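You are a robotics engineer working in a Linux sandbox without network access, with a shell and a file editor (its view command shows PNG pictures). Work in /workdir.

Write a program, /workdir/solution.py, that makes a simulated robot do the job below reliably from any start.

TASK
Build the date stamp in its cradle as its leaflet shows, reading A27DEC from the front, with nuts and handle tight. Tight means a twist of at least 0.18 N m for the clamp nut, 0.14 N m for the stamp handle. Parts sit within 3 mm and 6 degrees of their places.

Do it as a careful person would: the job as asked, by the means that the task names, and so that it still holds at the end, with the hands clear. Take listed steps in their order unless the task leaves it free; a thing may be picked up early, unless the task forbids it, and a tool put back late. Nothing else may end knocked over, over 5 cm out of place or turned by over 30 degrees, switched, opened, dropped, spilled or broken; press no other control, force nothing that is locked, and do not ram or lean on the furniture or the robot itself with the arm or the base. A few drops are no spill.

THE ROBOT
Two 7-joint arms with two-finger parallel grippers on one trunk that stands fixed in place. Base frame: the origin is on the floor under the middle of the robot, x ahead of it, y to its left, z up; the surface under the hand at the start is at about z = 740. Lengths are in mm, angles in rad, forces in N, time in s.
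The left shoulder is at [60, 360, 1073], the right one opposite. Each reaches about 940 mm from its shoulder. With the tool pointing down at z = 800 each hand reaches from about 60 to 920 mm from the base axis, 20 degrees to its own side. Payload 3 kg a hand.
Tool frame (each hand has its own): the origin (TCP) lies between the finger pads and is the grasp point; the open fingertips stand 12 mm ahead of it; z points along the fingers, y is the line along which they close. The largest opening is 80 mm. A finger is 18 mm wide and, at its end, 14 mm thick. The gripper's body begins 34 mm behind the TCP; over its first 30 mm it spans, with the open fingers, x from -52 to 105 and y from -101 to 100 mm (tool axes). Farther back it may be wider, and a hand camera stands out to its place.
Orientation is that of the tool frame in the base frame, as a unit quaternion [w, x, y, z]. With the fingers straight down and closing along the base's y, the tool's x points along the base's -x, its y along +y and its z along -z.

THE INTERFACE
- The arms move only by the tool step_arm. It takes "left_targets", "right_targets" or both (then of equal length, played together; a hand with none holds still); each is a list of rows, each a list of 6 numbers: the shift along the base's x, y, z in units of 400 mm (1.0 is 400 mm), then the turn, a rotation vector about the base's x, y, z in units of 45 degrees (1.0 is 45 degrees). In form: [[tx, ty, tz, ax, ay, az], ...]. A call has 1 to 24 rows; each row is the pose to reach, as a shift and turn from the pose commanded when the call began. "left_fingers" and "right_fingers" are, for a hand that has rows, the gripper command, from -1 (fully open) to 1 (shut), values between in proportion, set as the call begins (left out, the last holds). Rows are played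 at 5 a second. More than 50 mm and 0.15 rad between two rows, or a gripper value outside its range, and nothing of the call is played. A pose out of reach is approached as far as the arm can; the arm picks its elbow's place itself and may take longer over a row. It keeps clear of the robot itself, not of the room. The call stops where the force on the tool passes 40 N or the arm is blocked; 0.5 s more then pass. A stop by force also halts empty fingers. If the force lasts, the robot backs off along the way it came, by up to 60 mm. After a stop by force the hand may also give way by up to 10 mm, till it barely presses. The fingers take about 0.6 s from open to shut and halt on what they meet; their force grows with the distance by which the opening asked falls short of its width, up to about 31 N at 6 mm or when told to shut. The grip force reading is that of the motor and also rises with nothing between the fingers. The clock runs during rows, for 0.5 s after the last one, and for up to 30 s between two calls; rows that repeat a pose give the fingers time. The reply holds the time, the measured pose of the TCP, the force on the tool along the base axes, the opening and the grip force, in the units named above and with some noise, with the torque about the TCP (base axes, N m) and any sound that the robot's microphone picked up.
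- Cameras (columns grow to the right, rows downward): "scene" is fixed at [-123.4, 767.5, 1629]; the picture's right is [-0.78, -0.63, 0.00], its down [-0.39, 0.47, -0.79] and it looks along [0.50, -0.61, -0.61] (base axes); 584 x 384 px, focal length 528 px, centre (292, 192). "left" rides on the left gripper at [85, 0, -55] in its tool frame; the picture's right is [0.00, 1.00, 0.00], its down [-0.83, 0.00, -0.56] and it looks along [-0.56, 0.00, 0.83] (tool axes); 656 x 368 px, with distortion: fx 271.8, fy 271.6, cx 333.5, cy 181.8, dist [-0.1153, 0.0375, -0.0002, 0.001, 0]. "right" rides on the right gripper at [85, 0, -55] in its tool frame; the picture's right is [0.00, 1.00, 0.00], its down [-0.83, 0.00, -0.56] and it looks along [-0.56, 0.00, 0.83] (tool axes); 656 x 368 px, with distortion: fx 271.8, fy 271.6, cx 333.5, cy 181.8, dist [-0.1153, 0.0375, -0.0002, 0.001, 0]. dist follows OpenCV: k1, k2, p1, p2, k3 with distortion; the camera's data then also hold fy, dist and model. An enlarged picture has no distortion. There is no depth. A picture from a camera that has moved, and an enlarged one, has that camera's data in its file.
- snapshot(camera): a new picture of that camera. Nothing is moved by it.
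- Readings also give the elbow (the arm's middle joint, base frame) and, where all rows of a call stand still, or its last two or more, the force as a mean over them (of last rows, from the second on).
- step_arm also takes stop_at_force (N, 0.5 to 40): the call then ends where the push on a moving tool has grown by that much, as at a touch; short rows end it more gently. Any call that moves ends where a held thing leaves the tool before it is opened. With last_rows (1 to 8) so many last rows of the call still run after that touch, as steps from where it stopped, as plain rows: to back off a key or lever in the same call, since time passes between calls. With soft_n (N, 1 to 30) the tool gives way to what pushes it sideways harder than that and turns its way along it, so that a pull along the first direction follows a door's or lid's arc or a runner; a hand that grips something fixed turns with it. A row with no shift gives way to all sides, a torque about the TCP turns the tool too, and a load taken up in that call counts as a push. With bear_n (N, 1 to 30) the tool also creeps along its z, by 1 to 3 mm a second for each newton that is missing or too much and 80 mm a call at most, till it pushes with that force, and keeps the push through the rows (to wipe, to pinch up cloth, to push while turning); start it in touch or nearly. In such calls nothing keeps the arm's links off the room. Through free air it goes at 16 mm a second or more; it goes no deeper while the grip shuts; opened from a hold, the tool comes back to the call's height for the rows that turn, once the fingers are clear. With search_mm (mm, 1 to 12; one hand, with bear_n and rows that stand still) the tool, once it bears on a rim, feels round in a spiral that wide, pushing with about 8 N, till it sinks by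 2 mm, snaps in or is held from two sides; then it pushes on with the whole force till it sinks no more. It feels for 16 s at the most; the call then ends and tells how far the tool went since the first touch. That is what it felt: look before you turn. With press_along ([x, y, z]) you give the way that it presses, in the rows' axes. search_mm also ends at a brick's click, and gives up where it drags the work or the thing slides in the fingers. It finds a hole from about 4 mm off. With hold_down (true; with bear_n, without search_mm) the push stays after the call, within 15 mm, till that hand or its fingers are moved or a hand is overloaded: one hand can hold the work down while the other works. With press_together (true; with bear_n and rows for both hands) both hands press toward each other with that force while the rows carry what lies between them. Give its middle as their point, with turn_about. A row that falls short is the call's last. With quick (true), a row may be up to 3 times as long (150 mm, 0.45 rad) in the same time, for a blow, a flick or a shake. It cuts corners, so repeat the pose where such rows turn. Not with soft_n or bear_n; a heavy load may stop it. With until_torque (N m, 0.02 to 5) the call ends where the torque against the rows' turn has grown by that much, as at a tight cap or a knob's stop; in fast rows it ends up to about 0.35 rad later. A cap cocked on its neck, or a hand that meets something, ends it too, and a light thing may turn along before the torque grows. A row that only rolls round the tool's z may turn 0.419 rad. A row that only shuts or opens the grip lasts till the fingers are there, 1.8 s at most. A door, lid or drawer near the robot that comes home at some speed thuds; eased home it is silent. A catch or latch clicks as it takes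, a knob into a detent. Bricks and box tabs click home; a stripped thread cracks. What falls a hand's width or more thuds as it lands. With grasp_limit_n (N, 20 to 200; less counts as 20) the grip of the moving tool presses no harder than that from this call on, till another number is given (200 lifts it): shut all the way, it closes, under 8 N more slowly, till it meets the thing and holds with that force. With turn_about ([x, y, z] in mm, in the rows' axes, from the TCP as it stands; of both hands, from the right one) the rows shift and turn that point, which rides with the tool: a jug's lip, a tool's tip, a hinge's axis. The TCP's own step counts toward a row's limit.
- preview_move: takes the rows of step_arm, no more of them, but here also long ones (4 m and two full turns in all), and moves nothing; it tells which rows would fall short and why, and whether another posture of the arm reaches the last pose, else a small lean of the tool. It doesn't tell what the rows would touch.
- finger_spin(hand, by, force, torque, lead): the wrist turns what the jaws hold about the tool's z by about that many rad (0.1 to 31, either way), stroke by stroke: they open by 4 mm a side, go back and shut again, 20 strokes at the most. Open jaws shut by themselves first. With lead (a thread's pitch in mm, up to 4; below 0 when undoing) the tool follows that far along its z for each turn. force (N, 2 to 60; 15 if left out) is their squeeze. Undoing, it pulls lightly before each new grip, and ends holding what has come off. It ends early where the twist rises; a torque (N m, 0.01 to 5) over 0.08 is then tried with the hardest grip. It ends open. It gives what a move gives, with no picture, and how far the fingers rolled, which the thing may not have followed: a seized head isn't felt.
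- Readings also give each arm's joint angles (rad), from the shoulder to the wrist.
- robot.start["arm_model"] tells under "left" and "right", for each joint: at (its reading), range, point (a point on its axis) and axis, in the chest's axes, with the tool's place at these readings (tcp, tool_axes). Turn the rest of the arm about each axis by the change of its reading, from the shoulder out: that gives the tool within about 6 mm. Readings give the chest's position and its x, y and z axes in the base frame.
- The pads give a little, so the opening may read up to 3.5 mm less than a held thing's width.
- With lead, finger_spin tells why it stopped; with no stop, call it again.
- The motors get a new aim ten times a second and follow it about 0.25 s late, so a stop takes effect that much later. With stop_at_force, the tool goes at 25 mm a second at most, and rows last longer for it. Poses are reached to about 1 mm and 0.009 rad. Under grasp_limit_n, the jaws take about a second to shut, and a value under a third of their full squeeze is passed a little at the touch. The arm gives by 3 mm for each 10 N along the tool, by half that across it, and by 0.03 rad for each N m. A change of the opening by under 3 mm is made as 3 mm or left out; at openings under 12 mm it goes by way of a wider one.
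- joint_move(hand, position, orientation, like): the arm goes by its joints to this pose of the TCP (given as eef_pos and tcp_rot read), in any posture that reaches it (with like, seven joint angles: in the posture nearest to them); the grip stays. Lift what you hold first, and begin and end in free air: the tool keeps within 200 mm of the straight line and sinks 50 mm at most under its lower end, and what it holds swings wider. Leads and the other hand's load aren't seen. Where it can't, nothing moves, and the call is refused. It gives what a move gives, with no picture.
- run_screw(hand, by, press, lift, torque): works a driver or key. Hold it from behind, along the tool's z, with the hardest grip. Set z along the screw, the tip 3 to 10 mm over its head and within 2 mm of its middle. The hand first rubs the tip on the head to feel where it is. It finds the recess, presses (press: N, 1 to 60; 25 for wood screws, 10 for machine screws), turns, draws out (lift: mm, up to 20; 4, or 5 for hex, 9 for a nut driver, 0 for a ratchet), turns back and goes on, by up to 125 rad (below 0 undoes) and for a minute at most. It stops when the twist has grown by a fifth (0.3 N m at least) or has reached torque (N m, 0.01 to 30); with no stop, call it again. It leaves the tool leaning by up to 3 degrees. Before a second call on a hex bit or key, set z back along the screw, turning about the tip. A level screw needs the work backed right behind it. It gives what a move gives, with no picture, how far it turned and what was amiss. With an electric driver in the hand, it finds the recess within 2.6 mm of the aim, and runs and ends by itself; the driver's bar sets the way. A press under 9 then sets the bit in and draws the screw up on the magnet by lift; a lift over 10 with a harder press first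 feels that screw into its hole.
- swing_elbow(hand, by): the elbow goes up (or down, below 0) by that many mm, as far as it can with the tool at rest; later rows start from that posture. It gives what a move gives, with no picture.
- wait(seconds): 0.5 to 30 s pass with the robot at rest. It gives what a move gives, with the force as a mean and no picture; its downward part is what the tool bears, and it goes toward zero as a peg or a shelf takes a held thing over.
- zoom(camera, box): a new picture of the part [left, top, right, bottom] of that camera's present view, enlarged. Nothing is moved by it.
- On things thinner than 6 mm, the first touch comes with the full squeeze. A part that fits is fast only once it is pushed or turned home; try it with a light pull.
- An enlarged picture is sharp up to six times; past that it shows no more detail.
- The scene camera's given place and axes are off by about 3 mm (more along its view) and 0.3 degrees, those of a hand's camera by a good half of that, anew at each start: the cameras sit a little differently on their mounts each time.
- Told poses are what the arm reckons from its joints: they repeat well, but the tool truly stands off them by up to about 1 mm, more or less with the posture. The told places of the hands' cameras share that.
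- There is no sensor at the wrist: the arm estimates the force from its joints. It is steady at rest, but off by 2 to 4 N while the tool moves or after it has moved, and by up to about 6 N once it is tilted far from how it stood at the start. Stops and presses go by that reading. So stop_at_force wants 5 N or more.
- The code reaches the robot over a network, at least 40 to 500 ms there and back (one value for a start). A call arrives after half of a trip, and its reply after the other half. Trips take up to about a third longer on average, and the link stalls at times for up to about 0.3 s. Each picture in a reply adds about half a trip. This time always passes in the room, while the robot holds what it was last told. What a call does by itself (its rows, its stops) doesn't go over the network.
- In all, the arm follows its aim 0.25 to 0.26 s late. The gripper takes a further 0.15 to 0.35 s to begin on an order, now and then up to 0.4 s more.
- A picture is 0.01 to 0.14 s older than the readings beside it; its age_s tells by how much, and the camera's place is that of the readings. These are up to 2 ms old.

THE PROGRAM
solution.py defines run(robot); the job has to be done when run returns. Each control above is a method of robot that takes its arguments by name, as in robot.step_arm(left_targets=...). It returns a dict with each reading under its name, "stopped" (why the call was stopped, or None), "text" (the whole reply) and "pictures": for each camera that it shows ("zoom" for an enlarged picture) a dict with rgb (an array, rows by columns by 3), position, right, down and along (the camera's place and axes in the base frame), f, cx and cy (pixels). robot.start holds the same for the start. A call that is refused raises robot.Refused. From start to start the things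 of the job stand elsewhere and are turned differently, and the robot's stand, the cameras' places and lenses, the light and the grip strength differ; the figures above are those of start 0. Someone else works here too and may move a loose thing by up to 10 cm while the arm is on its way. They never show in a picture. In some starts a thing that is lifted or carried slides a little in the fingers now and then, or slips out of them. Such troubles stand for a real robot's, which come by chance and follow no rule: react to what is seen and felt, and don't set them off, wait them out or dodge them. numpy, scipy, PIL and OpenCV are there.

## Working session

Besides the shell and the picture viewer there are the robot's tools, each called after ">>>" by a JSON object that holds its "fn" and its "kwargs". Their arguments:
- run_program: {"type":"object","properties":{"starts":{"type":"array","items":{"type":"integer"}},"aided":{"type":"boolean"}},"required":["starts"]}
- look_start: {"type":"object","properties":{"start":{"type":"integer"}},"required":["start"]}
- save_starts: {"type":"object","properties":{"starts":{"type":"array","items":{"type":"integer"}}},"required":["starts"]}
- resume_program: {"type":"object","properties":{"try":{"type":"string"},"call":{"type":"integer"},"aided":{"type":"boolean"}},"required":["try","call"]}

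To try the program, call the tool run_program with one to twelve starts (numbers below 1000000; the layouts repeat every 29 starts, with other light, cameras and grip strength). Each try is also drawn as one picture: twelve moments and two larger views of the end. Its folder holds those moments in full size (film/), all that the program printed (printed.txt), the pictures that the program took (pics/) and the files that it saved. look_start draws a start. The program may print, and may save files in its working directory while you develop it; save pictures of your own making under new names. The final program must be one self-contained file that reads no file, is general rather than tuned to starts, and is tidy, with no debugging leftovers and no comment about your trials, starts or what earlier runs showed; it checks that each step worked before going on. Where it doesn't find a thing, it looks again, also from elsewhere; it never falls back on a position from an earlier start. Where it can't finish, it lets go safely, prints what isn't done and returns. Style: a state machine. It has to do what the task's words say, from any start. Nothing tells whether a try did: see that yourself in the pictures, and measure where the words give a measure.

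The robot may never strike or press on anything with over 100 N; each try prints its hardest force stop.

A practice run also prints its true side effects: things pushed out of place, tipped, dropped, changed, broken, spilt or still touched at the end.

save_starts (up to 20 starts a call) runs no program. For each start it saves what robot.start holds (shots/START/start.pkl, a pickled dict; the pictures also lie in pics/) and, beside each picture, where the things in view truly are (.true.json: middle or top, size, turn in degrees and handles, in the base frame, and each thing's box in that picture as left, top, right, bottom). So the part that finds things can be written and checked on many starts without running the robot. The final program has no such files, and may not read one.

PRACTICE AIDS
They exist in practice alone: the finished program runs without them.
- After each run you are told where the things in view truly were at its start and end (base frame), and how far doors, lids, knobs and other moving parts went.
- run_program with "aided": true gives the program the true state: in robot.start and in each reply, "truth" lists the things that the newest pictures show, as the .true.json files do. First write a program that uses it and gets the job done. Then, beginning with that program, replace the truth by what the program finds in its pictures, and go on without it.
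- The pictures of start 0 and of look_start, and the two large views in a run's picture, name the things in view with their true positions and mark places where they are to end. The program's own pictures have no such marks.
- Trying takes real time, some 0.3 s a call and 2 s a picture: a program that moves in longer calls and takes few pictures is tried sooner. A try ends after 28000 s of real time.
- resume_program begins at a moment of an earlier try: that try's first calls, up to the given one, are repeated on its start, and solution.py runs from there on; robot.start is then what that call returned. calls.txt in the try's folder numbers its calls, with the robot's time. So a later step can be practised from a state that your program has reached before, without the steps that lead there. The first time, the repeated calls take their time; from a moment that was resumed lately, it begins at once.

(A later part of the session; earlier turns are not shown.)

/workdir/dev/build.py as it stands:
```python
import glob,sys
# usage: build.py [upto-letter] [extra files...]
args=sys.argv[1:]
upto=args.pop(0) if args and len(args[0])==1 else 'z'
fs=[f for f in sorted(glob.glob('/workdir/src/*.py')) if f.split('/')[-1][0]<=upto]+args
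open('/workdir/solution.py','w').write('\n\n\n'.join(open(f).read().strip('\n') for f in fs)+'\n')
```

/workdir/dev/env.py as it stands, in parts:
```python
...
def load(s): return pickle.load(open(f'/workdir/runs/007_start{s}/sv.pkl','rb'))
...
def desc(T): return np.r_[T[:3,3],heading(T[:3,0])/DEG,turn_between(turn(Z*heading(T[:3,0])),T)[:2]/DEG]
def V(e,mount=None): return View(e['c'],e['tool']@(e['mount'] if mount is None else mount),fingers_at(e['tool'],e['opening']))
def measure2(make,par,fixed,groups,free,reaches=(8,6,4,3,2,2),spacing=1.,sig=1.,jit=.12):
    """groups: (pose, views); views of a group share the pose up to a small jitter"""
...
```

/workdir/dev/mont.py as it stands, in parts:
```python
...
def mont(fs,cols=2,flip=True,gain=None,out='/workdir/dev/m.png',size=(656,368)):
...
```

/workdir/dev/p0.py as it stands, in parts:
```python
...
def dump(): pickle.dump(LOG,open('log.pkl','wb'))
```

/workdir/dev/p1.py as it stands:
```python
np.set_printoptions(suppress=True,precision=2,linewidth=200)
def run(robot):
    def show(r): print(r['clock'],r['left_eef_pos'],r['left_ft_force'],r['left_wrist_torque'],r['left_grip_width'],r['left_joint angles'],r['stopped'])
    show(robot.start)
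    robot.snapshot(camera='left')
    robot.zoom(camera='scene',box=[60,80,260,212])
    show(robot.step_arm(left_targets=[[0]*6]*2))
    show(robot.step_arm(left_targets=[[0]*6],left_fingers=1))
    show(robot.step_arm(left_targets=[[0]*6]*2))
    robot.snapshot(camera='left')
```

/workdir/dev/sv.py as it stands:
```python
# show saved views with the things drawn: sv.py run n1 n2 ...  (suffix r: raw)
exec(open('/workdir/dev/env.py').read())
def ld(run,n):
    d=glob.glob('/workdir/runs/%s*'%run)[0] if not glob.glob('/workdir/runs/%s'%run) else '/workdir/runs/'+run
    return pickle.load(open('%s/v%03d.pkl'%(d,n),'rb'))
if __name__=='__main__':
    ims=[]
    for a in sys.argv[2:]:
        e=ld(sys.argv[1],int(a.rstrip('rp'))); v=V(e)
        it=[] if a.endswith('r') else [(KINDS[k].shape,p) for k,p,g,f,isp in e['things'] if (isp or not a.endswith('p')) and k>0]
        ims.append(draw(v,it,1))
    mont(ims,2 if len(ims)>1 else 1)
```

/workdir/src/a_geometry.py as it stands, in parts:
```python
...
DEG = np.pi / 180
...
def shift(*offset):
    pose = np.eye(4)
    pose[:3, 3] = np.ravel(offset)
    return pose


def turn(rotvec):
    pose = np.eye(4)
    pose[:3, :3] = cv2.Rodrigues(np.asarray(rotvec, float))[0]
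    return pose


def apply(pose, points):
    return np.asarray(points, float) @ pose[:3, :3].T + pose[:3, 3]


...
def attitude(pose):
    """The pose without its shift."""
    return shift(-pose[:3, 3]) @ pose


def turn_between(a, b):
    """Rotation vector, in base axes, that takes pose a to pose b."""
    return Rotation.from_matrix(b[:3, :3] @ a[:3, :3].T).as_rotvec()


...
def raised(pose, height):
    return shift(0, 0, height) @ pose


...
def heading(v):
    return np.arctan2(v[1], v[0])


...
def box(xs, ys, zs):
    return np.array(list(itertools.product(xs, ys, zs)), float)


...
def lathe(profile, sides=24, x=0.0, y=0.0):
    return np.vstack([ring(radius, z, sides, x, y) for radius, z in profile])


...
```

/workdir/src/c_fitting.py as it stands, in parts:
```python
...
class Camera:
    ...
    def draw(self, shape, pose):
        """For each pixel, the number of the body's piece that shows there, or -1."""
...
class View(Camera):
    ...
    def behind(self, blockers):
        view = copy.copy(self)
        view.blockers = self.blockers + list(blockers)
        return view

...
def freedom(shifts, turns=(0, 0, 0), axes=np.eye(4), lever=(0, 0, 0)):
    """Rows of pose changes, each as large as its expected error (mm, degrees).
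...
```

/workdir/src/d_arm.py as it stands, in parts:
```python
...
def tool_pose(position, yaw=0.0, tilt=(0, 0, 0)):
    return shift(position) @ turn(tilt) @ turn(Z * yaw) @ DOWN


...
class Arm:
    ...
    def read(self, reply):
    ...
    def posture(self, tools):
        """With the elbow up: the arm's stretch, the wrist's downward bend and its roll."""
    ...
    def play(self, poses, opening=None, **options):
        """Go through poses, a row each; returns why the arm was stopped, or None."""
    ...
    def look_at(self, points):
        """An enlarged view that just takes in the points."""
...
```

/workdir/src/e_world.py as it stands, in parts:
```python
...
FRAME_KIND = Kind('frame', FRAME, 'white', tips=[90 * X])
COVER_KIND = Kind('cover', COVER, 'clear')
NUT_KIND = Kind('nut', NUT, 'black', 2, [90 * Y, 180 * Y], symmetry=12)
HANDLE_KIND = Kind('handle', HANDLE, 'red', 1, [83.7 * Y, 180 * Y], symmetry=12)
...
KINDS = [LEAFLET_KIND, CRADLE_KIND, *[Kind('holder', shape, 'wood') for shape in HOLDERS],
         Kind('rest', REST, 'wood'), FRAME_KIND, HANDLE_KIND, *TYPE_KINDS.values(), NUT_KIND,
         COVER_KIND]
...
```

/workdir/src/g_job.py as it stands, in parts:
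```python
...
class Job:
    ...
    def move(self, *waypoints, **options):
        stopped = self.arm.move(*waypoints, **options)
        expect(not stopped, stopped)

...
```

```bash
cd /workdir && f=runs/024_start1/trace.txt; grep -n "ELBOW" $f | head -8|cut -c1-170;  n=$(grep -n "INSERT fit stamp handle" $f | head -1 | cut -d: -f1); tail -n +$n $f | grep -v "feel\| frame " | cut -c1-170 | head -64
```

```text
109:      ELBOW left [284.0, 425.1, 1302.0] [-0.37  0.54  0.26  2.   -0.23  0.62 -0.55] [659.9 429.5 829.1]
111:      ELBOW left [300.9, 429.1, 1283.0] [-0.36  0.62  0.24  2.   -0.25  0.55 -0.53] [658.7 428.3 790.4]
113:      ELBOW left [309.0, 429.0, 1272.8] [-0.34  0.66  0.22  1.98 -0.27  0.53 -0.52] [658.8 428.6 774. ]
115:      ELBOW left [308.0, 429.0, 1273.0] [-0.34  0.66  0.22  1.98 -0.27  0.53 -0.52] [658.8 428.7 774.1]
420:      ELBOW right [322.1, -425.8, 1255.9] [-0.33  0.73  0.29  1.5  -0.44  1.14 -2.49] [ 729.7 -465.3  879. ]
421:      ELBOW right [322.1, -425.8, 1255.9] [-0.34  0.73  0.29  1.5  -0.43  1.14 -2.5 ] [ 728.9 -464.5  878.1]
688:      ELBOW right [259.9, -478.2, 1302.9] [-0.83  0.62  0.96  2.25 -0.15  0.54 -1.77] [ 590.7 -226.8  856.5]
692:      ELBOW right [234.1, -472.1, 1326.1] [-0.94  0.53  1.1   2.25 -0.08  0.63 -1.79] [ 590.5 -226.9  904.4]
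1311 INSERT fit stamp handle right 0.5
1315 SPIN fit stamp handle right 0.5
      R fingers rolled: 4.363 | strokes: 2 | stopped: the grip shut on nothing open 0.0
1341 GAUGE fit stamp handle right 0.5
    v159 handle [-0.52 -0.13 -1.7   0.02 -0.17  0.16] 0.09
    v159 handle [-0.53 -0.14 -1.71  0.02 -0.18  0.14] 0.09
    seat stamp handle False [-0.   0.   6.5]
    v162 handle [ 0.17 -0.43  0.32  0.05  0.07  0.52] 0.14
    v162 handle [ 0.16 -0.44  0.32  0.04  0.05  0.35] 0.15
    seat stamp handle False [-0.   0.   6.5]
    v165 handle [ 0.14  0.7  -0.64 -0.02  0.05  0.37] 0.25
    v165 handle [ 0.15  0.69 -0.67  0.01  0.07  0.29] 0.26
    seat stamp handle False [-0.   0.   6.5]
  !! the stamp handle does not sit as it should open 80.0 [719.2  -3.5 952.    0.8 164.8]
1362 RECOVER fit stamp handle right 1.5
1366 SEARCH fit stamp handle right 2.0
    v167 new handle None [874.4 240.2 751.2 162.9  83.7] 0.65
1375 INSPECT fit stamp handle right 2.5
    swing right [ 380. -370. 1100.] [0.62 0.5  0.01] [-0.03 -0.76 -0.  ]
    v169 locate True handle None [872.  236.7 751.3 161.5  83.7] 0.69
    plan ('left', 33, 'lean', np.float64(80.0), '[ 5.91  0.   58.04]', 'tilts', [4, 4], '[620.4 -25.4 751.2 -45.   83.7]', False) 10s
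1385 PICK fit stamp handle left 2.5
    v170 handle [-0.22 -0.66  0.4   0.   -0.    0.03] 0.61
    shut 32.6 43.8
    v171 handle [-1.2   0.58  0.2   0.29  0.85  0.13] 0.66
    v171 handle [-2.21  1.02  0.51  0.42  1.25  0.29] 0.76
    v171 handle [ -3.35   1.38 -13.67   4.97  14.45   0.28] 0.76
    v171 handle [  2.2   -0.44  13.93  -4.11 -11.99   0.35] 0.76
    v171 handle [-4.34  2.22 -1.56  0.09  0.68  0.69] 0.29
    v171 handle [-2.11  0.6   1.3   0.29  0.76 -0.25] 0.53
1409 CARRY fit stamp handle left 2.5
    plan ('left', 33, 'lean', np.float64(78.7), '[ 4.39  0.02 55.69]', 'tilts', [4, 5], '[620.4 -25.4 751.2 -45.   83.7]', False) 6s
    v172 handle [ 0.   -0.01 -0.    0.    0.    0.01] 0.76
    v172 handle [ 0.01 -0.01 -0.01  0.02 -0.02  0.01] 0.76
    v172 handle [ -0.67   0.62 -13.59   9.85   9.9   -0.03] 0.76
    v172 handle [  3.01  -2.98  12.92 -10.01  -9.73   0.08] 0.76
    v172 handle [-2.73 -0.35 -2.96  1.46  0.88 -2.31] 0.34
    v172 handle [ 0.96 -1.09 -1.83 -0.44 -0.44 -0.16] 0.52
1422 SET_DOWN fit stamp handle left 2.5
1429 INSPECT fit stamp handle left 3.0
    v174 locate True handle None [621.8 -27.8 752.4 -47.   84.1] 0.7
    plan ('right', 33, 'lean', np.float64(40.0), '[-2.57  0.   60.06]', 'tilts', [44, 40], '[ 601. -169.  740.  120.    0.]', False) 6s
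1433 PICK fit stamp handle left 3.0
    swing left [ 380.  370. 1100.] [0.14 0.62 0.5 ] [-0.03 -0.76  0.  ]
    v175 handle [-0.41  0.67  0.18 -0.    0.   -0.78] 0.65
    shut 32.3 44.3
    v176 handle [ 0.54 -0.32 -0.76  0.21  0.25  0.06] 0.61
    v176 handle [ 0.77 -0.36 -1.37  0.17  0.37  0.28] 0.68
    v176 handle [ 2.92 -2.62 14.14 -8.22 -8.86  0.11] 0.67
    v176 handle [  0.43   0.08 -12.     6.79   6.96   0.25] 0.58
    v176 handle [ 5.81 -5.82 11.36 -7.62 -7.    0.11] 0.32
    v176 handle [  2.16  -1.91 -13.77   7.64   7.81   0.12] 0.48
1460 CARRY fit stamp handle right 3.0
    plan ('right', 33, 'lean', np.float64(39.6), '[-3.45  0.03 61.03]', 'tilts', [44, 40], '[ 595. -293.  740.  105.    0.]', False) 12s
      ELBOW right [259.9, -478.2, 1302.9] [-0.83  0.62  0.96  2.25 -0.15  0.54 -1.77] [ 590.7 -226.8  856.5]
      R the right forearm leant on something, up to 101 N | stopped in row 11 (right hand): the arm was blocked (forearm on something outside); the commanded pose is now 
  !! stopped in row 11 (right hand): the arm was blocked (forearm on something outside); the commanded pose is now the measured one open 32.3 [ 590.7 -226.8  856.5  -66.9
1480 RECOVER fit stamp handle right 4.0
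      ELBOW right [234.1, -472.1, 1326.1] [-0.94  0.53  1.1   2.25 -0.08  0.63 -1.79] [ 590.5 -226.9  904.4]
    swing right [ 590. -227.  904.] [-0.94  0.53  1.1 ] [-0.25  0.27  0.41]
1485 CARRY fit stamp handle right 4.0
    plan ('right', 33, 'lean', np.float64(39.6), '[-3.45  0.03 61.03]', 'tilts', [44, 40], '[ 601. -169.  740.   90.    0.]', False) 7s
    v177 handle [ 0.03 -0.16  0.05  0.09 -0.    0.  ] 0.57
    v177 handle [-0.07 -1.68  0.96  1.03  0.07 -0.06] 0.54
```

```bash
cd /workdir && f=runs/024_start2/trace.txt; grep -c swing $f; grep shut $f | tr '\n' ' '; n=$(grep -n "INSERT fit stamp handle" $f | head -1 | cut -d: -f1); tail -n +$n $f | grep "rolled\|seat" | cut -c1-150 | head -20; f=runs/024_start8/trace.txt; n=$(grep -n "INSERT fit right clamp" $f | head -1 | cut -d: -f1); tail -n +$n $f | grep "rolled\|seat\|INSERT" | cut -c1-150 | head -20
```

```text
8
    shut 40.0 37.5     shut 22.9 37.7     shut 22.9 38.2     shut 22.9 38.1     shut 22.9 38.3     shut 22.9 38.5     shut 22.9 37.6     shut 35.1 37.9     shut 25.2 38.4     shut 25.2 37.6     shut 32.9 37.7     shut 32.9 38.1       R fingers rolled: 18.5 | strokes: 7 open 50.7
    seat stamp handle True [-1.57 -0.03  3.79]
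    seat stamp handle True [-1.84  0.    4.21]
      R fingers rolled: 9.844 | strokes: 7 | stopped: it turns too hard, or the strokes slip, at about 0.64 N m open 50.3
    seat stamp handle True [-1.91 -0.12  2.61]
      R fingers rolled: 0.559 | strokes: 4 | stopped: it turns too hard, or the strokes slip, at about 0.67 N m open 50.3
    seat stamp handle True [-1.93  0.04  2.64]
      R fingers rolled: 0.559 | strokes: 4 | stopped: it turns too hard, or the strokes slip, at about 0.69 N m open 50.3
    seat stamp handle True [-1.93 -0.06  2.83]
      R fingers rolled: 0.559 | strokes: 4 | stopped: it turns too hard, or the strokes slip, at about 0.67 N m open 50.3
    seat stamp handle True [-1.89 -0.11  2.75]
      R fingers rolled: 0.541 | strokes: 4 | stopped: it turns too hard, or the strokes slip, at about 0.64 N m open 50.3
    seat stamp handle True [-1.79 -0.07  2.66]
      R fingers rolled: 0.541 | strokes: 4 | stopped: it turns too hard, or the strokes slip, at about 0.69 N m open 50.3
    seat stamp handle True [-1.88 -0.07  2.66]
      R fingers rolled: 0.541 | strokes: 4 | stopped: it turns too hard, or the strokes slip, at about 0.70 N m open 50.7
    seat stamp handle True [-1.81 -0.06  2.75]
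      R fingers rolled: 0.559 | strokes: 4 | stopped: it turns too hard, or the strokes slip, at about 0.69 N m open 50.3
    seat stamp handle True [-1.88 -0.08  2.64]
      R fingers rolled: 0.541 | strokes: 4 | stopped: it turns too hard, or the strokes slip, at about 0.67 N m open 50.3
633 INSERT fit right clamp nut right 2.5
      R fingers rolled: 17.279 | strokes: 7 open 38.7
    seat right clamp nut True [-0.35  0.2   5.48]
    seat right clamp nut True [-0.35  0.17  5.56]
      R fingers rolled: 17.279 | strokes: 7 open 38.6
    seat right clamp nut True [-0.37  0.12  2.1 ]
      R fingers rolled: 4.538 | strokes: 3 open 38.7
    seat right clamp nut True [-0.31  0.15  1.17]
889 INSERT fit left clamp nut left 1.0
      R fingers rolled: 15.9 | strokes: 8 | stopped: it turns too hard, or the strokes slip, at about 0.48 N m open 39.6
    seat left clamp nut True [-0.09 -0.15  5.27]
    seat left clamp nut True [-0.08 -0.15  5.3 ]
      R fingers rolled: 0.995 | strokes: 4 | stopped: it turns too hard, or the strokes slip, at about 0.47 N m open 41.6
    seat left clamp nut True [-0.03 -0.13  5.37]
      R fingers rolled: 1.152 | strokes: 4 | stopped: it turns too hard, or the strokes slip, at about 0.60 N m open 39.6
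    seat left clamp nut True [-0.09 -0.14  5.31]
      R fingers rolled: 0.314 | strokes: 3 | stopped: it turns too hard, or the strokes slip, at about 0.49 N m open 39.5
    seat left clamp nut True [-0.1  -0.11  5.39]
      R fingers rolled: 0.401 | strokes: 3 | stopped: it turns too hard, or the strokes slip, at about 0.63 N m open 40.6
    seat left clamp nut True [-0.1  -0.1   5.28]
```

```bash
cd /workdir && for s in 1 2; do f=runs/024_start$s/trace.txt; grep -B8 -A5 "INSERT fit stamp handle" $f | grep -v " handle \[" | cut -c1-170; done; grep "seat stamp" runs/024_start1/trace.txt | tail -12 | cut -c22- | tr '\n' ' '; grep -A400 "^16.. INSERT fit stamp\|^15.. INSERT fit stamp" runs/024_start1/trace.txt | grep rolled | cut -c1-100; grep -B5 -m1 -A1 "finger_spin" <(awk '$2>900' runs/024_start2/calls.txt) | head -0; t=$(grep "INSERT fit stamp" runs/024_start2/trace.txt | cut -d' ' -f1); awk -v t=$t '$2>t-8 && $2<t+70' runs/024_start2/calls.txt | tr '\n' ';'
```

```text
1301 CARRY fit stamp handle right 0.5
    plan ('right', 33, 'lean', np.float64(0.6), '[-0.15  0.02 59.18]', 'tilts', [0, 1], '[736.4 -25.7 796.5 164.8   0. ]', True) 0s
1311 INSERT fit stamp handle right 0.5
    v157 frame [-0.21  0.08 -0.62 -0.    0.   -0.02] 0.67
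    feel [ 0.13  0.02 -0.2  -0.05 -0.3  -0.27]
    feel [ 0.63 -0.58  6.5   0.43 -0.14  0.3 ]
1315 SPIN fit stamp handle right 0.5
      R fingers rolled: 4.363 | strokes: 2 | stopped: the grip shut on nothing open 0.0
--
1522 CARRY fit stamp handle right 4.5
    plan ('right', 33, 'lean', np.float64(0.1), '[ 0.06 -0.09 58.61]', 'tilts', [0, 0], '[735.7 -25.6 795.2  89.8   0. ]', True) 0s
1528 INSERT fit stamp handle right 4.5
    v183 frame [ 0.61 -1.49  0.14  0.    0.    0.12] 0.81
    feel [-0.69 -0.39  0.19  0.11  0.31 -0.05]
    feel [ 0.51  0.01  7.29  0.19  0.23 -0.05]
1533 SPIN fit stamp handle right 4.5
      R fingers rolled: 18.85 | strokes: 7 open 50.6
917 CARRY fit stamp handle left 1.0
    plan ('left', 33, 'lean', np.float64(0.4), '[-0.01  0.01 58.97]', 'tilts', [0, 0], '[635.4 -25.2 796.4 -90.2   0.1]', True) 1s
924 INSERT fit stamp handle left 1.0
    v124 frame [ 0.48 -0.25 -0.32  0.   -0.    0.16] 0.81
    feel [ 0.5   0.27 -0.57  0.31 -0.28  0.18]
    feel [-0.2  -0.43  5.03  0.14  0.2   0.18]
929 SPIN fit stamp handle left 1.0
      R fingers rolled: 18.5 | strokes: 7 open 50.7
 False [-1.44  0.06  1.69]  True [-0.87 -0.3   3.2 ]  False [-0.87 -0.3   3.6 ]  True [-1.52 -1.32  2.96]  False [-1.52 -1.32  2.96]  True [-1.55 -0.03  2.1 ]  False [-1.55 -0.04  2.1 ]  False [-1.55 -0.04  2.1 ]  True [-1.58 -1.16  2.11]  False [-1.58 -1.16  2.11]  True [-1.99 -0.3   1.2 ]  True [-1.37 -0.55  2.39]       R fingers rolled: 18.85 | strokes: 7 open 50.6
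      R fingers rolled: 9.861 | strokes: 7 | stopped: it turns too hard, or the strokes slip, at abo
      R fingers rolled: 0.524 | strokes: 4 | stopped: it turns too hard, or the strokes slip, at abo
      R fingers rolled: 0.035 | strokes: 2 | stopped: the twist at the wrist rose to the torque aske
324 916.7 s step_arm;325 916.9 s zoom;326 920.1 s step_arm;327 924.2 s step_arm;328 924.4 s zoom;329 925.5 s zoom;330 927.3 s step_arm;331 928.9 s step_arm;
```

```bash
cd /workdir && grep -n " handle \[\|locate True handle\|SPIN" runs/024_start1/trace.txt | tail -60 | awk '{print $2}' | uniq | tr '\n' ' '; python3 dev/sv.py 024_start1 187p 190p 197p 205p
```

```text
v179 v180 v181 v182 SPIN v185 v187 v190 v193 SPIN v195 v198 SPIN v200 v203 v205 v208 v211 SPIN v213 v216 v218 v221 v223 v226 v229 v231 v234 v247 
```

View /workdir/dev/m.png

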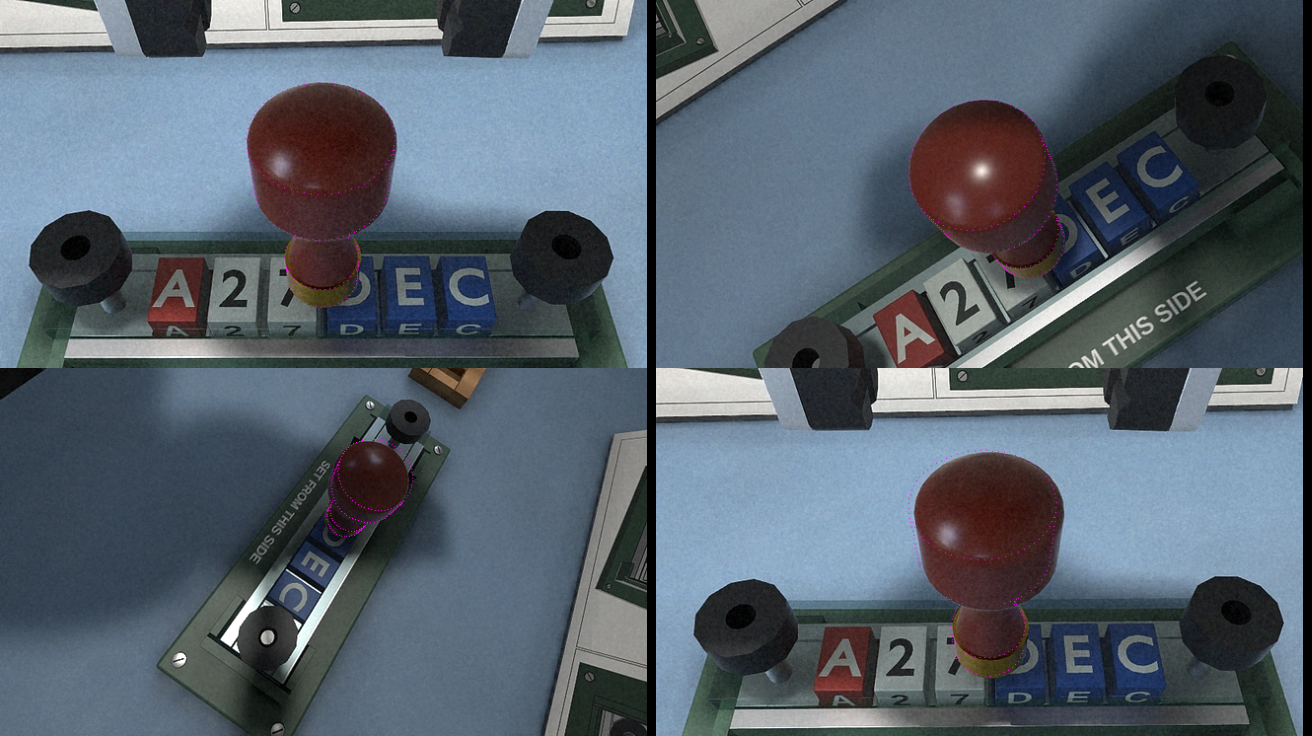

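```bash
cd /workdir && cat > /tmp/t.py <<'E'
__name__='x'
exec(open('/workdir/dev/sv.py').read())
def G(run,ns):
    es=[ld(run,n) for n in ns]; p=[p for k,p,g,f,i in es[-1]['things'] if KINDS[k] is HANDLE_KIND][0]
    print([e['side'][0] for e in es])
    return p,[V(e).behind([(KINDS[k].shape,p) for k,p,g,f,i in e['things'] if KINDS[k] is NUT_KIND]) for e in es]
def make(r0,z0,r1,z1,r2,z2,r3,z3,z4,r5,z5):
    return [(lathe([(r0, 0), (r0, z0)]), 'brass'),(lathe([(r0, z0), (r1, z1)]), 'red'),(lathe([(r1, z1), (r2, z2)]), 'red'),(lathe([(r2, z2), (r3, z3), (r3, z4), (r5, z5)]), 'red')],[]
gs=[G('024_start1',[213,216,221,226,229,234,247]),G('024_start1',[179,180]),G('024_start1',[169,170]),G('024_start1',[174,175]),G('021_start0',[135,136]),G('021_start0',[130,131]),G('021_start0',[123,124]),G('021_start0',[132]),G('024_start1',[177])]
gs=[(shift(p[:3,3])@turn(turn_between(np.eye(4),p)),v) for p,v in gs]
sh,P,par=measure2(make,dict(r0=11.25,z0=12,r1=7.5,z1=23,r2=9.1,z2=36,r3=16.55,z3=48,z4=65.8,r5=8.3,z5=72.),['z5'],gs,freedom((2,2,2),(1,1,1)),reaches=(6,4,3,2),spacing=1.4,jit=.25)
for p in P: print(desc(p)[:3],end=' ')
vs=[v for _,v_ in gs for v in v_]
mont([draw(vs[i],[(sh,P[i])],3,True) for i in (0,8,10,-2)])
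e=ld('024_start1',213)
for k,p,g,f,i in e['things']:
    if KINDS[k] in (FRAME_KIND,COVER_KIND,NUT_KIND): print(KINDS[k].name,desc(p))
E
OMP_NUM_THREADS=1 python3 /tmp/t.py
```

```text
['r', 'r', 'l', 'r', 'r', 'l', 'r']
['r', 'r']
['l', 'l']
['l', 'r']
['r', 'l']
['r', 'r']
['r', 'r']
['r']
['r']
r0=11.40(0.04) z0=11.95(0.10) r1=7.66(0.16) z1=22.61(0.58) r2=8.61(0.24) z2=35.84(0.47) r3=16.81(0.04) z3=47.79(0.21) z4=65.18(0.15) r5=8.69(0.30)
support [0.66 0.69 0.71 0.7  0.68 0.72 0.7  0.69 0.64 0.72 0.69 0.62 0.65 0.66 0.64 0.59 0.69 0.65 0.72 0.7  0.67] jitter 0.2732781085859935
[734.42 -25.77 797.69] [734.35 -26.18 797.64] [734.21 -26.15 797.66] [734.51 -25.94 797.8 ] [734.55 -26.27 797.58] [734.37 -26.18 797.72] [734.24 -25.84 797.57] [ 600.87 -168.18  740.7 ] [ 601.06 -168.56  740.76] [871.07 236.68 751.86] [871.09 236.38 751.89] [621.57 -27.4  753.05] [621.36 -26.99 752.91] [500.66   1.74 741.39] [500.89   1.52 741.47] [505.9  -34.92 750.9 ] [505.85 -34.7  750.9 ] [ 792.59 -378.79  751.37] [ 793.04 -378.59  751.6 ] [505.63 -35.17 791.09] [ 601.32 -169.02  765.1 ] frame [735.58 -25.   760.56 -89.63  -0.03   0.  ]
nut [736.18 -98.   796.24 -31.06   0.07  -0.07]
nut [735.19  47.96 795.99 -78.15  -0.03  -0.38]
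cover [736.53 -24.88 788.56 -89.6   -0.03   0.  ]
```

View /workdir/dev/m.png

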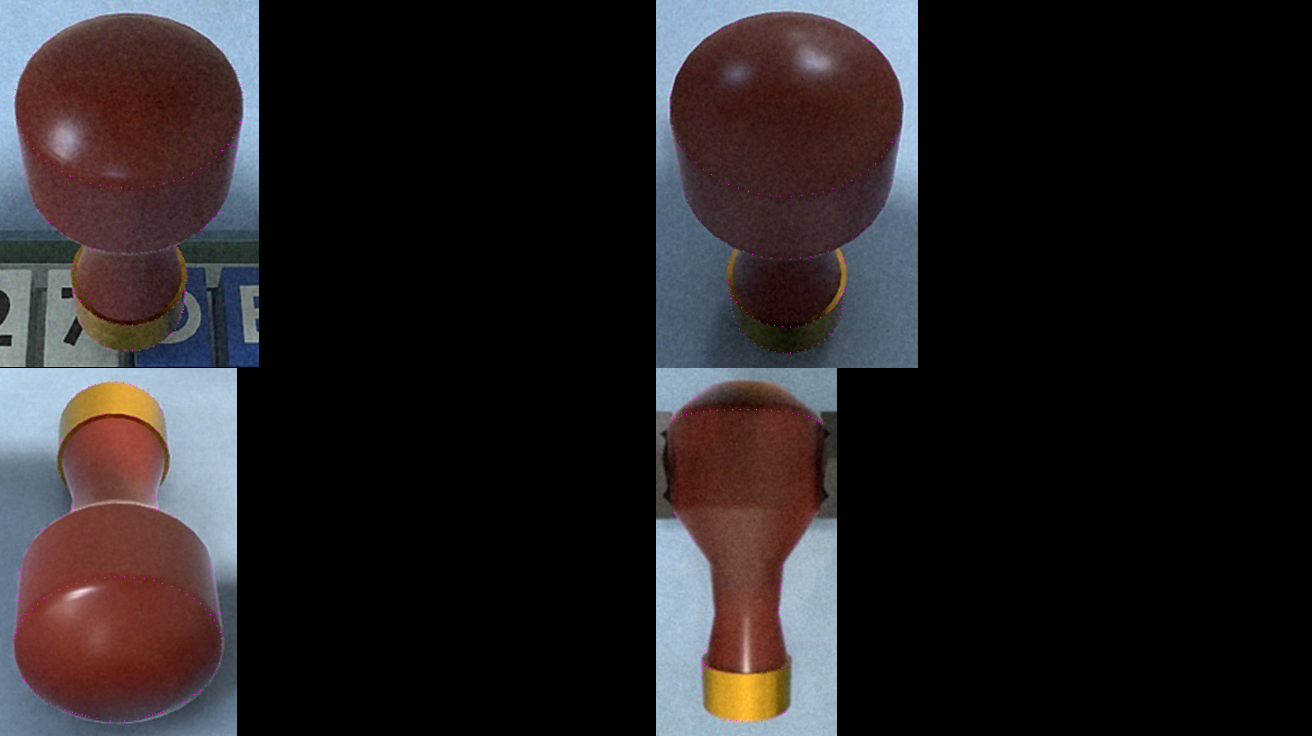

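```bash
cd /workdir && python3 - <<'E'
import pickle
e=pickle.load(open('runs/024_start2/v124.pkl','rb'))
open('dev/p1.py','w').write('''
import pickle
np.set_printoptions(suppress=True,precision=2,linewidth=200)
def run(robot):
    a=Arm(robot,'left'); a.mount=np.array(%s)
    last=[0]; rd=a.read
    def read(r): last[0]=r; return rd(r)
    a.read=read
    n=[0]
    def zoom(frame):
        r=robot.zoom(camera='left',box=[int(v) for v in frame]); n[0]+=1
        pickle.dump(dict(side='left',c=r['pictures']['zoom'],tool=a.tool,mount=a.mount,opening=a.opening,things=[]),open('v%%03d.pkl'%%n[0],'wb'))
    a.zoom=zoom
    look=lambda: a.look_at(box((620,650),(-40,-10),(790,815)))
    def show(t): print(t,(a.tool[:3,3]-[635.4,-25.2,796+59]).round(1),last[0]['left_ft_force'],last[0]['left_wrist_torque'][2],(last[0]['stopped'] or '')[28:60])
    look()
    T=shift(635.4,-25.2,796+59)@attitude(a.tool)
    for d in ((0,0),(1.2,0),(-1.2,0),(2.4,0),(-2.4,0),(0,1.5),(0,-1.5),(4,0)):
        a.move(shift(*d,13)@T); a.move(shift(*d,13)@T)
        a.move(shift(*d,0)@T,step=2,stop_at_force=6); show(d)
        a.move(raised(a.tool,8))
    a.move(shift(0,0,13)@T)
    a.move(T,step=2,stop_at_force=6); show('down'); look()
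    for k in range(4):
        a.play([a.tool@turn(Z*t) for t in (.25,.5,.75)],bear_n=5); show('roll'); z=a.tool.copy()
        a.play([raised(a.tool,h) for h in (1.5,3,4.5,4.5,4.5)]); show('pull')
        a.move(raised(z,-3),step=2,stop_at_force=6)
    look()
''' % e['mount'].tolist())
E
python3 dev/build.py d dev/p1.py
```

```text
(no output)
```

>>> {"fn": "resume_program", "kwargs": {"try": "024_start2", "call": 327}}

```text
start 2: the program ran to its end; ended at 988 s after 50 calls; force stops 0; side effects: stamp handle is still touched; picture: runs/025_start2/film.png
truly, at the start (base frame, mm): type frame middle [503.0, -392.0, 762.0], turned 76.0 degrees; letter a type middle [523.0, 61.0, 756.0], turned -104.0 degrees; figure two type middle [461.0, 315.0, 756.0], turned 53.0 degrees; figure seven type middle [762.0, 277.0, 756.0], turned -77.0 degrees; letter d type middle [540.0, 128.0, 756.0], turned 77.0 degrees; letter e type middle [732.0, 86.0, 756.0], turned 64.0 degrees; letter c type middle [540.0, -90.0, 756.0], turned -58.0 degrees; clear cover middle [463.0, -197.0, 748.0], turned 69.0 degrees; clamp nut middle [757.0, -186.0, 749.0], turned 160.0 degrees; clamp nut middle [671.0, -189.0, 749.0], turned -74.0 degrees; stamp handle middle [734.0, -361.0, 755.0], turned -19.0 degrees; letter holder middle [640.0, 240.0, 749.0], turned -90.0 degrees; letter b type middle [640.0, 280.0, 762.0], turned -90.0 degrees; figure four type middle [520.0, 220.0, 762.0], turned -90.0 degrees; figure three type middle [520.0, 260.0, 762.0], turned -90.0 degrees; figure holder middle [520.0, 240.0, 749.0], turned -90.0 degrees
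truly, at the end (base frame, mm): type frame middle [636.0, -25.0, 782.0], turned 90.0 degrees; letter a type middle [636.0, 23.0, 772.0], turned -90.0 degrees; figure two type middle [635.0, 4.0, 772.0], turned -90.0 degrees; figure seven type middle [635.0, -16.0, 772.0], turned -90.0 degrees; letter d type middle [636.0, -35.0, 772.0], turned -90.0 degrees; letter e type middle [636.0, -55.0, 772.0], turned -90.0 degrees; letter c type middle [636.0, -74.0, 772.0], turned -90.0 degrees; clear cover middle [635.0, -25.0, 796.0], turned 90.0 degrees; clamp nut middle [636.0, 48.0, 805.0], turned 21.0 degrees; clamp nut middle [636.0, -98.0, 805.0], turned -92.0 degrees; stamp handle middle [635.0, -25.0, 837.0], turned 45.0 degrees; date stamp leaflet middle [896.0, -72.0, 873.0], turned -92.0 degrees; letter holder middle [640.0, 240.0, 749.0], turned -90.0 degrees; figure four type middle [520.0, 220.0, 762.0], turned -90.0 degrees; cover rest middle [600.0, -295.0, 746.0], turned -90.0 degrees; figure holder middle [520.0, 240.0, 749.0], turned -90.0 degrees
(0, 0) [-0.1  0.4  6.1] [1.9, 0.8, -0.5] 0.16 : the force on the tool changed 
(1.2, 0) [0.9 0.7 9. ] [2.1, 0.3, -1.3] -0.01 : the force on the tool changed 
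(-1.2, 0) [-1.4  0.  10. ] [2.6, 0.9, -0.9] -0.04 : the force on the tool changed 
(2.4, 0) [ 2.6  0.2 10.1] [0.6, 1.3, 0.3] 0.18 : the force on the tool changed 
(-2.4, 0) [-2.4  0.2 10. ] [1.0, 0.5, -0.9] 0.06 : the force on the tool changed 
(0, 1.5) [-0.2  1.5  6.3] [1.5, -0.8, -0.4] 0.14 : the force on the tool changed 
(0, -1.5) [-0.2 -1.1 10.1] [1.6, 0.8, -0.4] -0.06 : the force on the tool changed 
(4, 0) [ 3.6 -0.3 10. ] [-0.6, 1.1, 0.1] 0.09 : the force on the tool changed 
down [-0.2 -0.6  9.9] [1.9, 0.2, -0.6] 0.12 : the force on the tool changed 
roll [-0.1 -0.3  9.9] [-0.5, 1.5, 2.0] -0.06 
pull [-0.4 -0.2 11.8] [2.3, 1.3, -2.4] -0.08 
roll [ 0.3 -0.1  6. ] [-1.0, 3.1, 4.2] 0.17 
pull [0.3 0.  6.4] [1.4, 0.8, -3.9] 0.14 
roll [ 0.4 -0.6  5.9] [-1.0, 3.9, 4.8] 0.27 
pull [ 0.2 -0.1  6.4] [0.4, 1.6, -4.9] 0.25 
roll [ 0.1 -0.9  5.4] [1.4, 0.3, 3.9] 0.11 
pull [-0.1 -0.5  7.1] [2.2, 1.2, -5.8] 0.02
```

```bash
cd /workdir && python3 - <<'E'
s=open('dev/p1.py').read()
s=s[:s.index("    look()\n    T=")]+'''    T=shift(635.4,-24.3,796+59)@attitude(a.tool)
    for yaw in (-80,0):
        a.move(tool_pose(T[:3,3]+40*Z,yaw*DEG)); look()
    hand=lambda: a.look_at(apply(a.tool,box((-25,25),(-25,25),(-20,70))))
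    hand()
    for d in ((1.8,0),(0,-1.8),(-1.5,1.5)):
        a.move(shift(*d,13)@T)
        a.move(shift(*d,0)@T,step=4,stop_at_force=8); show(d)
        a.play([a.tool]*3,bear_n=6,search_mm=3,press_along=[0,0,-1]); show(last[0]['clock'])
        a.move(raised(a.tool,15),stop_at_force=10); show('up'); hand()
'''
open('dev/p1.py','w').write(s)
E
python3 dev/build.py d dev/p1.py
```

```text
(no output)
```

>>> {"fn": "resume_program", "kwargs": {"try": "024_start2", "call": 327}}

```text
start 2: the program ran to its end; ended at 983 s after 21 calls; force stops 0; side effects: stamp handle is still touched; picture: runs/026_start2/film.png
truly, at the start (base frame, mm): type frame middle [503.0, -392.0, 762.0], turned 76.0 degrees; letter a type middle [523.0, 61.0, 756.0], turned -104.0 degrees; figure two type middle [461.0, 315.0, 756.0], turned 53.0 degrees; figure seven type middle [762.0, 277.0, 756.0], turned -77.0 degrees; letter d type middle [540.0, 128.0, 756.0], turned 77.0 degrees; letter e type middle [732.0, 86.0, 756.0], turned 64.0 degrees; letter c type middle [540.0, -90.0, 756.0], turned -58.0 degrees; clear cover middle [463.0, -197.0, 748.0], turned 69.0 degrees; clamp nut middle [757.0, -186.0, 749.0], turned 160.0 degrees; clamp nut middle [671.0, -189.0, 749.0], turned -74.0 degrees; stamp handle middle [734.0, -361.0, 755.0], turned -19.0 degrees; letter holder middle [640.0, 240.0, 749.0], turned -90.0 degrees; letter b type middle [640.0, 280.0, 762.0], turned -90.0 degrees; figure four type middle [520.0, 220.0, 762.0], turned -90.0 degrees; figure three type middle [520.0, 260.0, 762.0], turned -90.0 degrees; figure holder middle [520.0, 240.0, 749.0], turned -90.0 degrees
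truly, at the end (base frame, mm): type frame middle [635.0, -25.0, 782.0], turned 90.0 degrees; letter a type middle [635.0, 24.0, 772.0], turned -90.0 degrees; figure two type middle [635.0, 4.0, 772.0], turned -90.0 degrees; figure seven type middle [635.0, -15.0, 772.0], turned -90.0 degrees; letter d type middle [635.0, -35.0, 772.0], turned -90.0 degrees; letter e type middle [635.0, -54.0, 772.0], turned -90.0 degrees; letter c type middle [636.0, -74.0, 772.0], turned -90.0 degrees; clear cover middle [635.0, -25.0, 796.0], turned 90.0 degrees; clamp nut middle [635.0, 48.0, 805.0], turned 21.0 degrees; clamp nut middle [635.0, -98.0, 805.0], turned -91.0 degrees; stamp handle middle [635.0, -26.0, 849.0], turned -143.0 degrees; date stamp leaflet middle [896.0, -72.0, 873.0], turned -92.0 degrees; figure four type middle [520.0, 220.0, 762.0], turned -90.0 degrees; letter holder middle [640.0, 240.0, 749.0], turned -90.0 degrees; cover rest middle [600.0, -295.0, 746.0], turned -90.0 degrees; figure holder middle [520.0, 240.0, 749.0], turned -90.0 degrees
(1.8, 0) [ 2.3  0.8 10. ] [1.6, 2.0, -1.1] 0.06 : the force on the tool changed 
945.0 [2.3 1.6 6.6] [-0.4, 3.0, -0.1] 0.13 : it sank and bears again, or is
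up [ 2.4  1.2 21.1] [1.4, 2.1, -3.3] -0.01 
(0, -1.8) [ 0.3 -0.8 10.1] [0.8, 1.1, 0.9] 0.04 : the force on the tool changed 
958.5 [-2.8  1.7  6.4] [1.5, 0.5, -0.1] -0.05 : it sank and bears again, or is
up [-3.   2.  21.9] [1.0, 0.8, -2.3] -0.03 
(-1.5, 1.5) [-0.8  1.7  6.2] [0.2, 1.4, -0.2] 0.02 : the force on the tool changed 
980.7 [0.4 1.8 6.3] [-1.8, 3.4, 4.9] 0.19 
up [-0.1  0.5 17.8] [1.8, 1.2, -1.3] 0.08
```

```bash
cd /workdir && python3 dev/sv.py 026 1r 2r 3r 6r
```

```text
(no output)
```

View /workdir/dev/m.png

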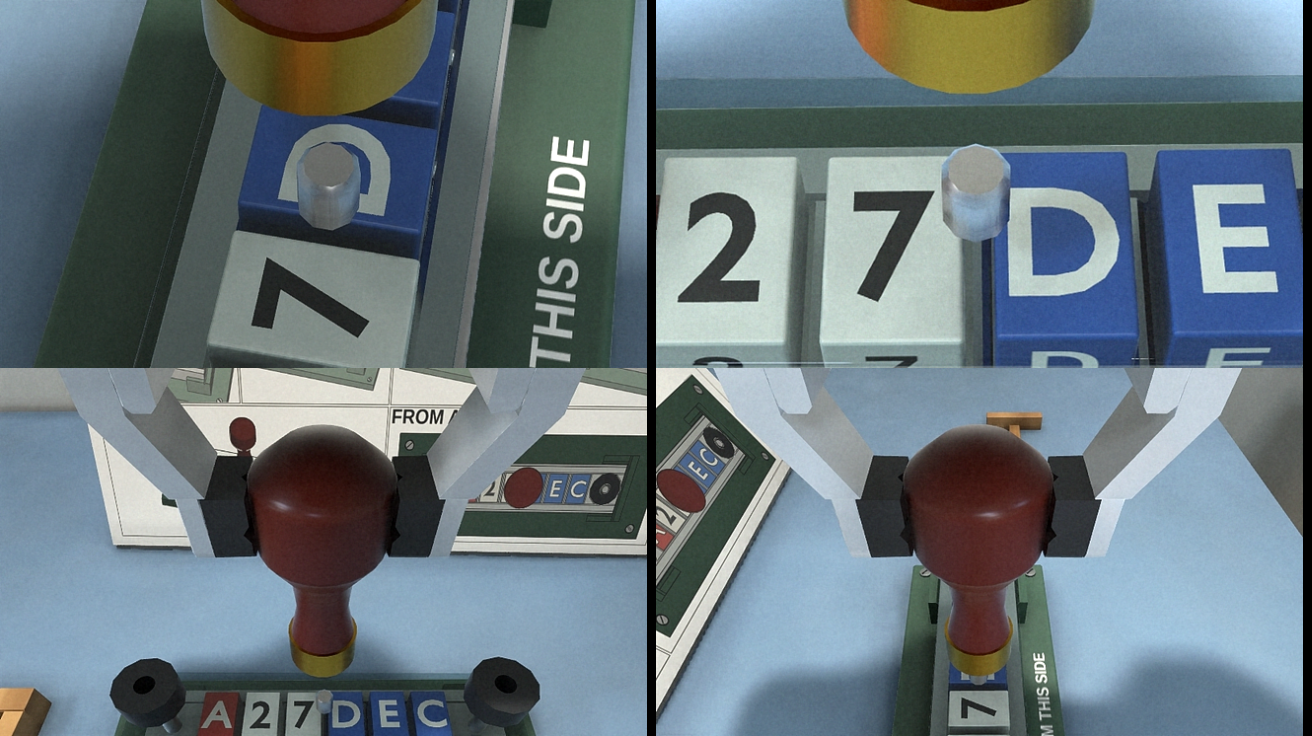

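```bash
cd /workdir && python3 - <<'E'
s=open('dev/p1.py').read()
s=s[:s.index("    T=shift(635.4")]+'''    def show(t): r=last[0]; print(t,r['clock'],a.tool[:3,3].round(),a.joints[:3],np.round(r['left_elbow']),r['stopped'] or '')
    a.move(raised(a.tool,120))
    for T in (tool_pose((720,250,980)),tool_pose((590,227,920),1,-X*.7),tool_pose((520,200,930)),tool_pose((420,300,980))):
        for q in (.3,.8):
            like=a.joints*[0,1,0,1,0,1,0]; like[[0,2,6]]=-heading(T[:3,3]-a.shoulder)-q,q,a.posture(T)[2]
            a.read(robot.joint_move(hand='left',position=T[:3,3].tolist(),orientation=np.roll(Rotation.from_matrix(T[:3,:3]).as_quat(),1).tolist(),like=like.tolist())); show('jm')
            try: a.read(robot.swing_elbow(hand='left',by=200)); show('  sw')
            except robot.Refused as e: print(e)
'''
open('dev/p2.py','w').write(s)
E
python3 dev/build.py d dev/p2.py
```

```text
(no output)
```

>>> {"fn": "resume_program", "kwargs": {"try": "024_start2", "call": 327}}

```text
start 2: the program ran to its end; ended at 951 s after 18 calls; force stops 0; side effects: stamp handle is still touched; picture: runs/027_start2/film.png
truly, at the start (base frame, mm): type frame middle [503.0, -392.0, 762.0], turned 76.0 degrees; letter a type middle [523.0, 61.0, 756.0], turned -104.0 degrees; figure two type middle [461.0, 315.0, 756.0], turned 53.0 degrees; figure seven type middle [762.0, 277.0, 756.0], turned -77.0 degrees; letter d type middle [540.0, 128.0, 756.0], turned 77.0 degrees; letter e type middle [732.0, 86.0, 756.0], turned 64.0 degrees; letter c type middle [540.0, -90.0, 756.0], turned -58.0 degrees; clear cover middle [463.0, -197.0, 748.0], turned 69.0 degrees; clamp nut middle [757.0, -186.0, 749.0], turned 160.0 degrees; clamp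 nut middle [671.0, -189.0, 749.0], turned -74.0 degrees; stamp handle middle [734.0, -361.0, 755.0], turned -19.0 degrees; letter holder middle [640.0, 240.0, 749.0], turned -90.0 degrees; letter b type middle [640.0, 280.0, 762.0], turned -90.0 degrees; figure four type middle [520.0, 220.0, 762.0], turned -90.0 degrees; figure three type middle [520.0, 260.0, 762.0], turned -90.0 degrees; figure holder middle [520.0, 240.0, 749.0], turned -90.0 degrees
truly, at the end (base frame, mm): type frame middle [635.0, -25.0, 782.0], turned 90.0 degrees; letter a type middle [635.0, 23.0, 772.0], turned -90.0 degrees; figure two type middle [635.0, 4.0, 772.0], turned -90.0 degrees; figure seven type middle [635.0, -16.0, 772.0], turned -90.0 degrees; letter d type middle [635.0, -35.0, 772.0], turned -90.0 degrees; letter e type middle [635.0, -55.0, 772.0], turned -90.0 degrees; letter c type middle [635.0, -74.0, 772.0], turned -90.0 degrees; clear cover middle [635.0, -25.0, 796.0], turned 89.0 degrees; clamp nut middle [635.0, 48.0, 805.0], turned 20.0 degrees; clamp nut middle [635.0, -98.0, 805.0], turned -92.0 degrees; stamp handle middle [420.0, 300.0, 956.0], turned -53.0 degrees; figure three type middle [520.0, 260.0, 762.0], turned -90.0 degrees; figure four type middle [520.0, 220.0, 762.0], turned -90.0 degrees; figure holder middle [520.0, 240.0, 749.0], turned -90.0 degrees; letter b type middle [640.0, 280.0, 762.0], turned -90.0 degrees; letter holder middle [640.0, 240.0, 749.0], turned -90.0 degrees
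jm 928.5 [719. 250. 980.] [-0.02  0.46  0.21] [ 272.  346. 1321.] 
  sw 929.5 [720. 250. 980.] [-0.01  0.46  0.21] [ 272.  346. 1321.] 
jm 931.1 [720. 250. 980.] [-0.34  0.53  0.6 ] [ 281.  389. 1311.] 
  sw 932.3 [720. 250. 980.] [-0.21  0.49  0.44] [ 277.  370. 1317.] 
jm 934.6 [590. 227. 920.] [-0.58  0.31  0.69] [ 219.  402. 1355.] 
  sw 935.6 [590. 227. 920.] [-0.58  0.3   0.69] [ 219.  401. 1355.] 
jm 937.0 [590. 228. 920.] [-0.89  0.43  1.01] [ 222.  449. 1342.] 
  sw 938.6 [590. 227. 920.] [-0.44  0.28  0.55] [ 218.  387. 1358.] 
jm 940.7 [520. 200. 930.] [0.2  0.04 0.13] [ 151.  330. 1385.] 
  sw 941.7 [520. 200. 930.] [0.2  0.04 0.13] [ 151.  330. 1385.] 
jm 943.7 [520. 200. 930.] [-0.36  0.05  0.69] [ 154.  339. 1385.] 
  sw 944.7 [520. 200. 930.] [-0.36  0.05  0.69] [ 154.  339. 1385.] 
jm 946.7 [420. 300. 980.] [ 0.05 -0.43  0.12] [   1.  353. 1394.] 
  sw 947.7 [420. 300. 980.] [ 0.05 -0.43  0.12] [   1.  353. 1394.] 
jm 949.2 [420. 300. 980.] [-0.3  -0.48  0.49] [  -7.  298. 1387.] 
  sw 950.5 [420. 300. 980.] [-0.12 -0.45  0.3 ] [  -3.  328. 1392.]
```

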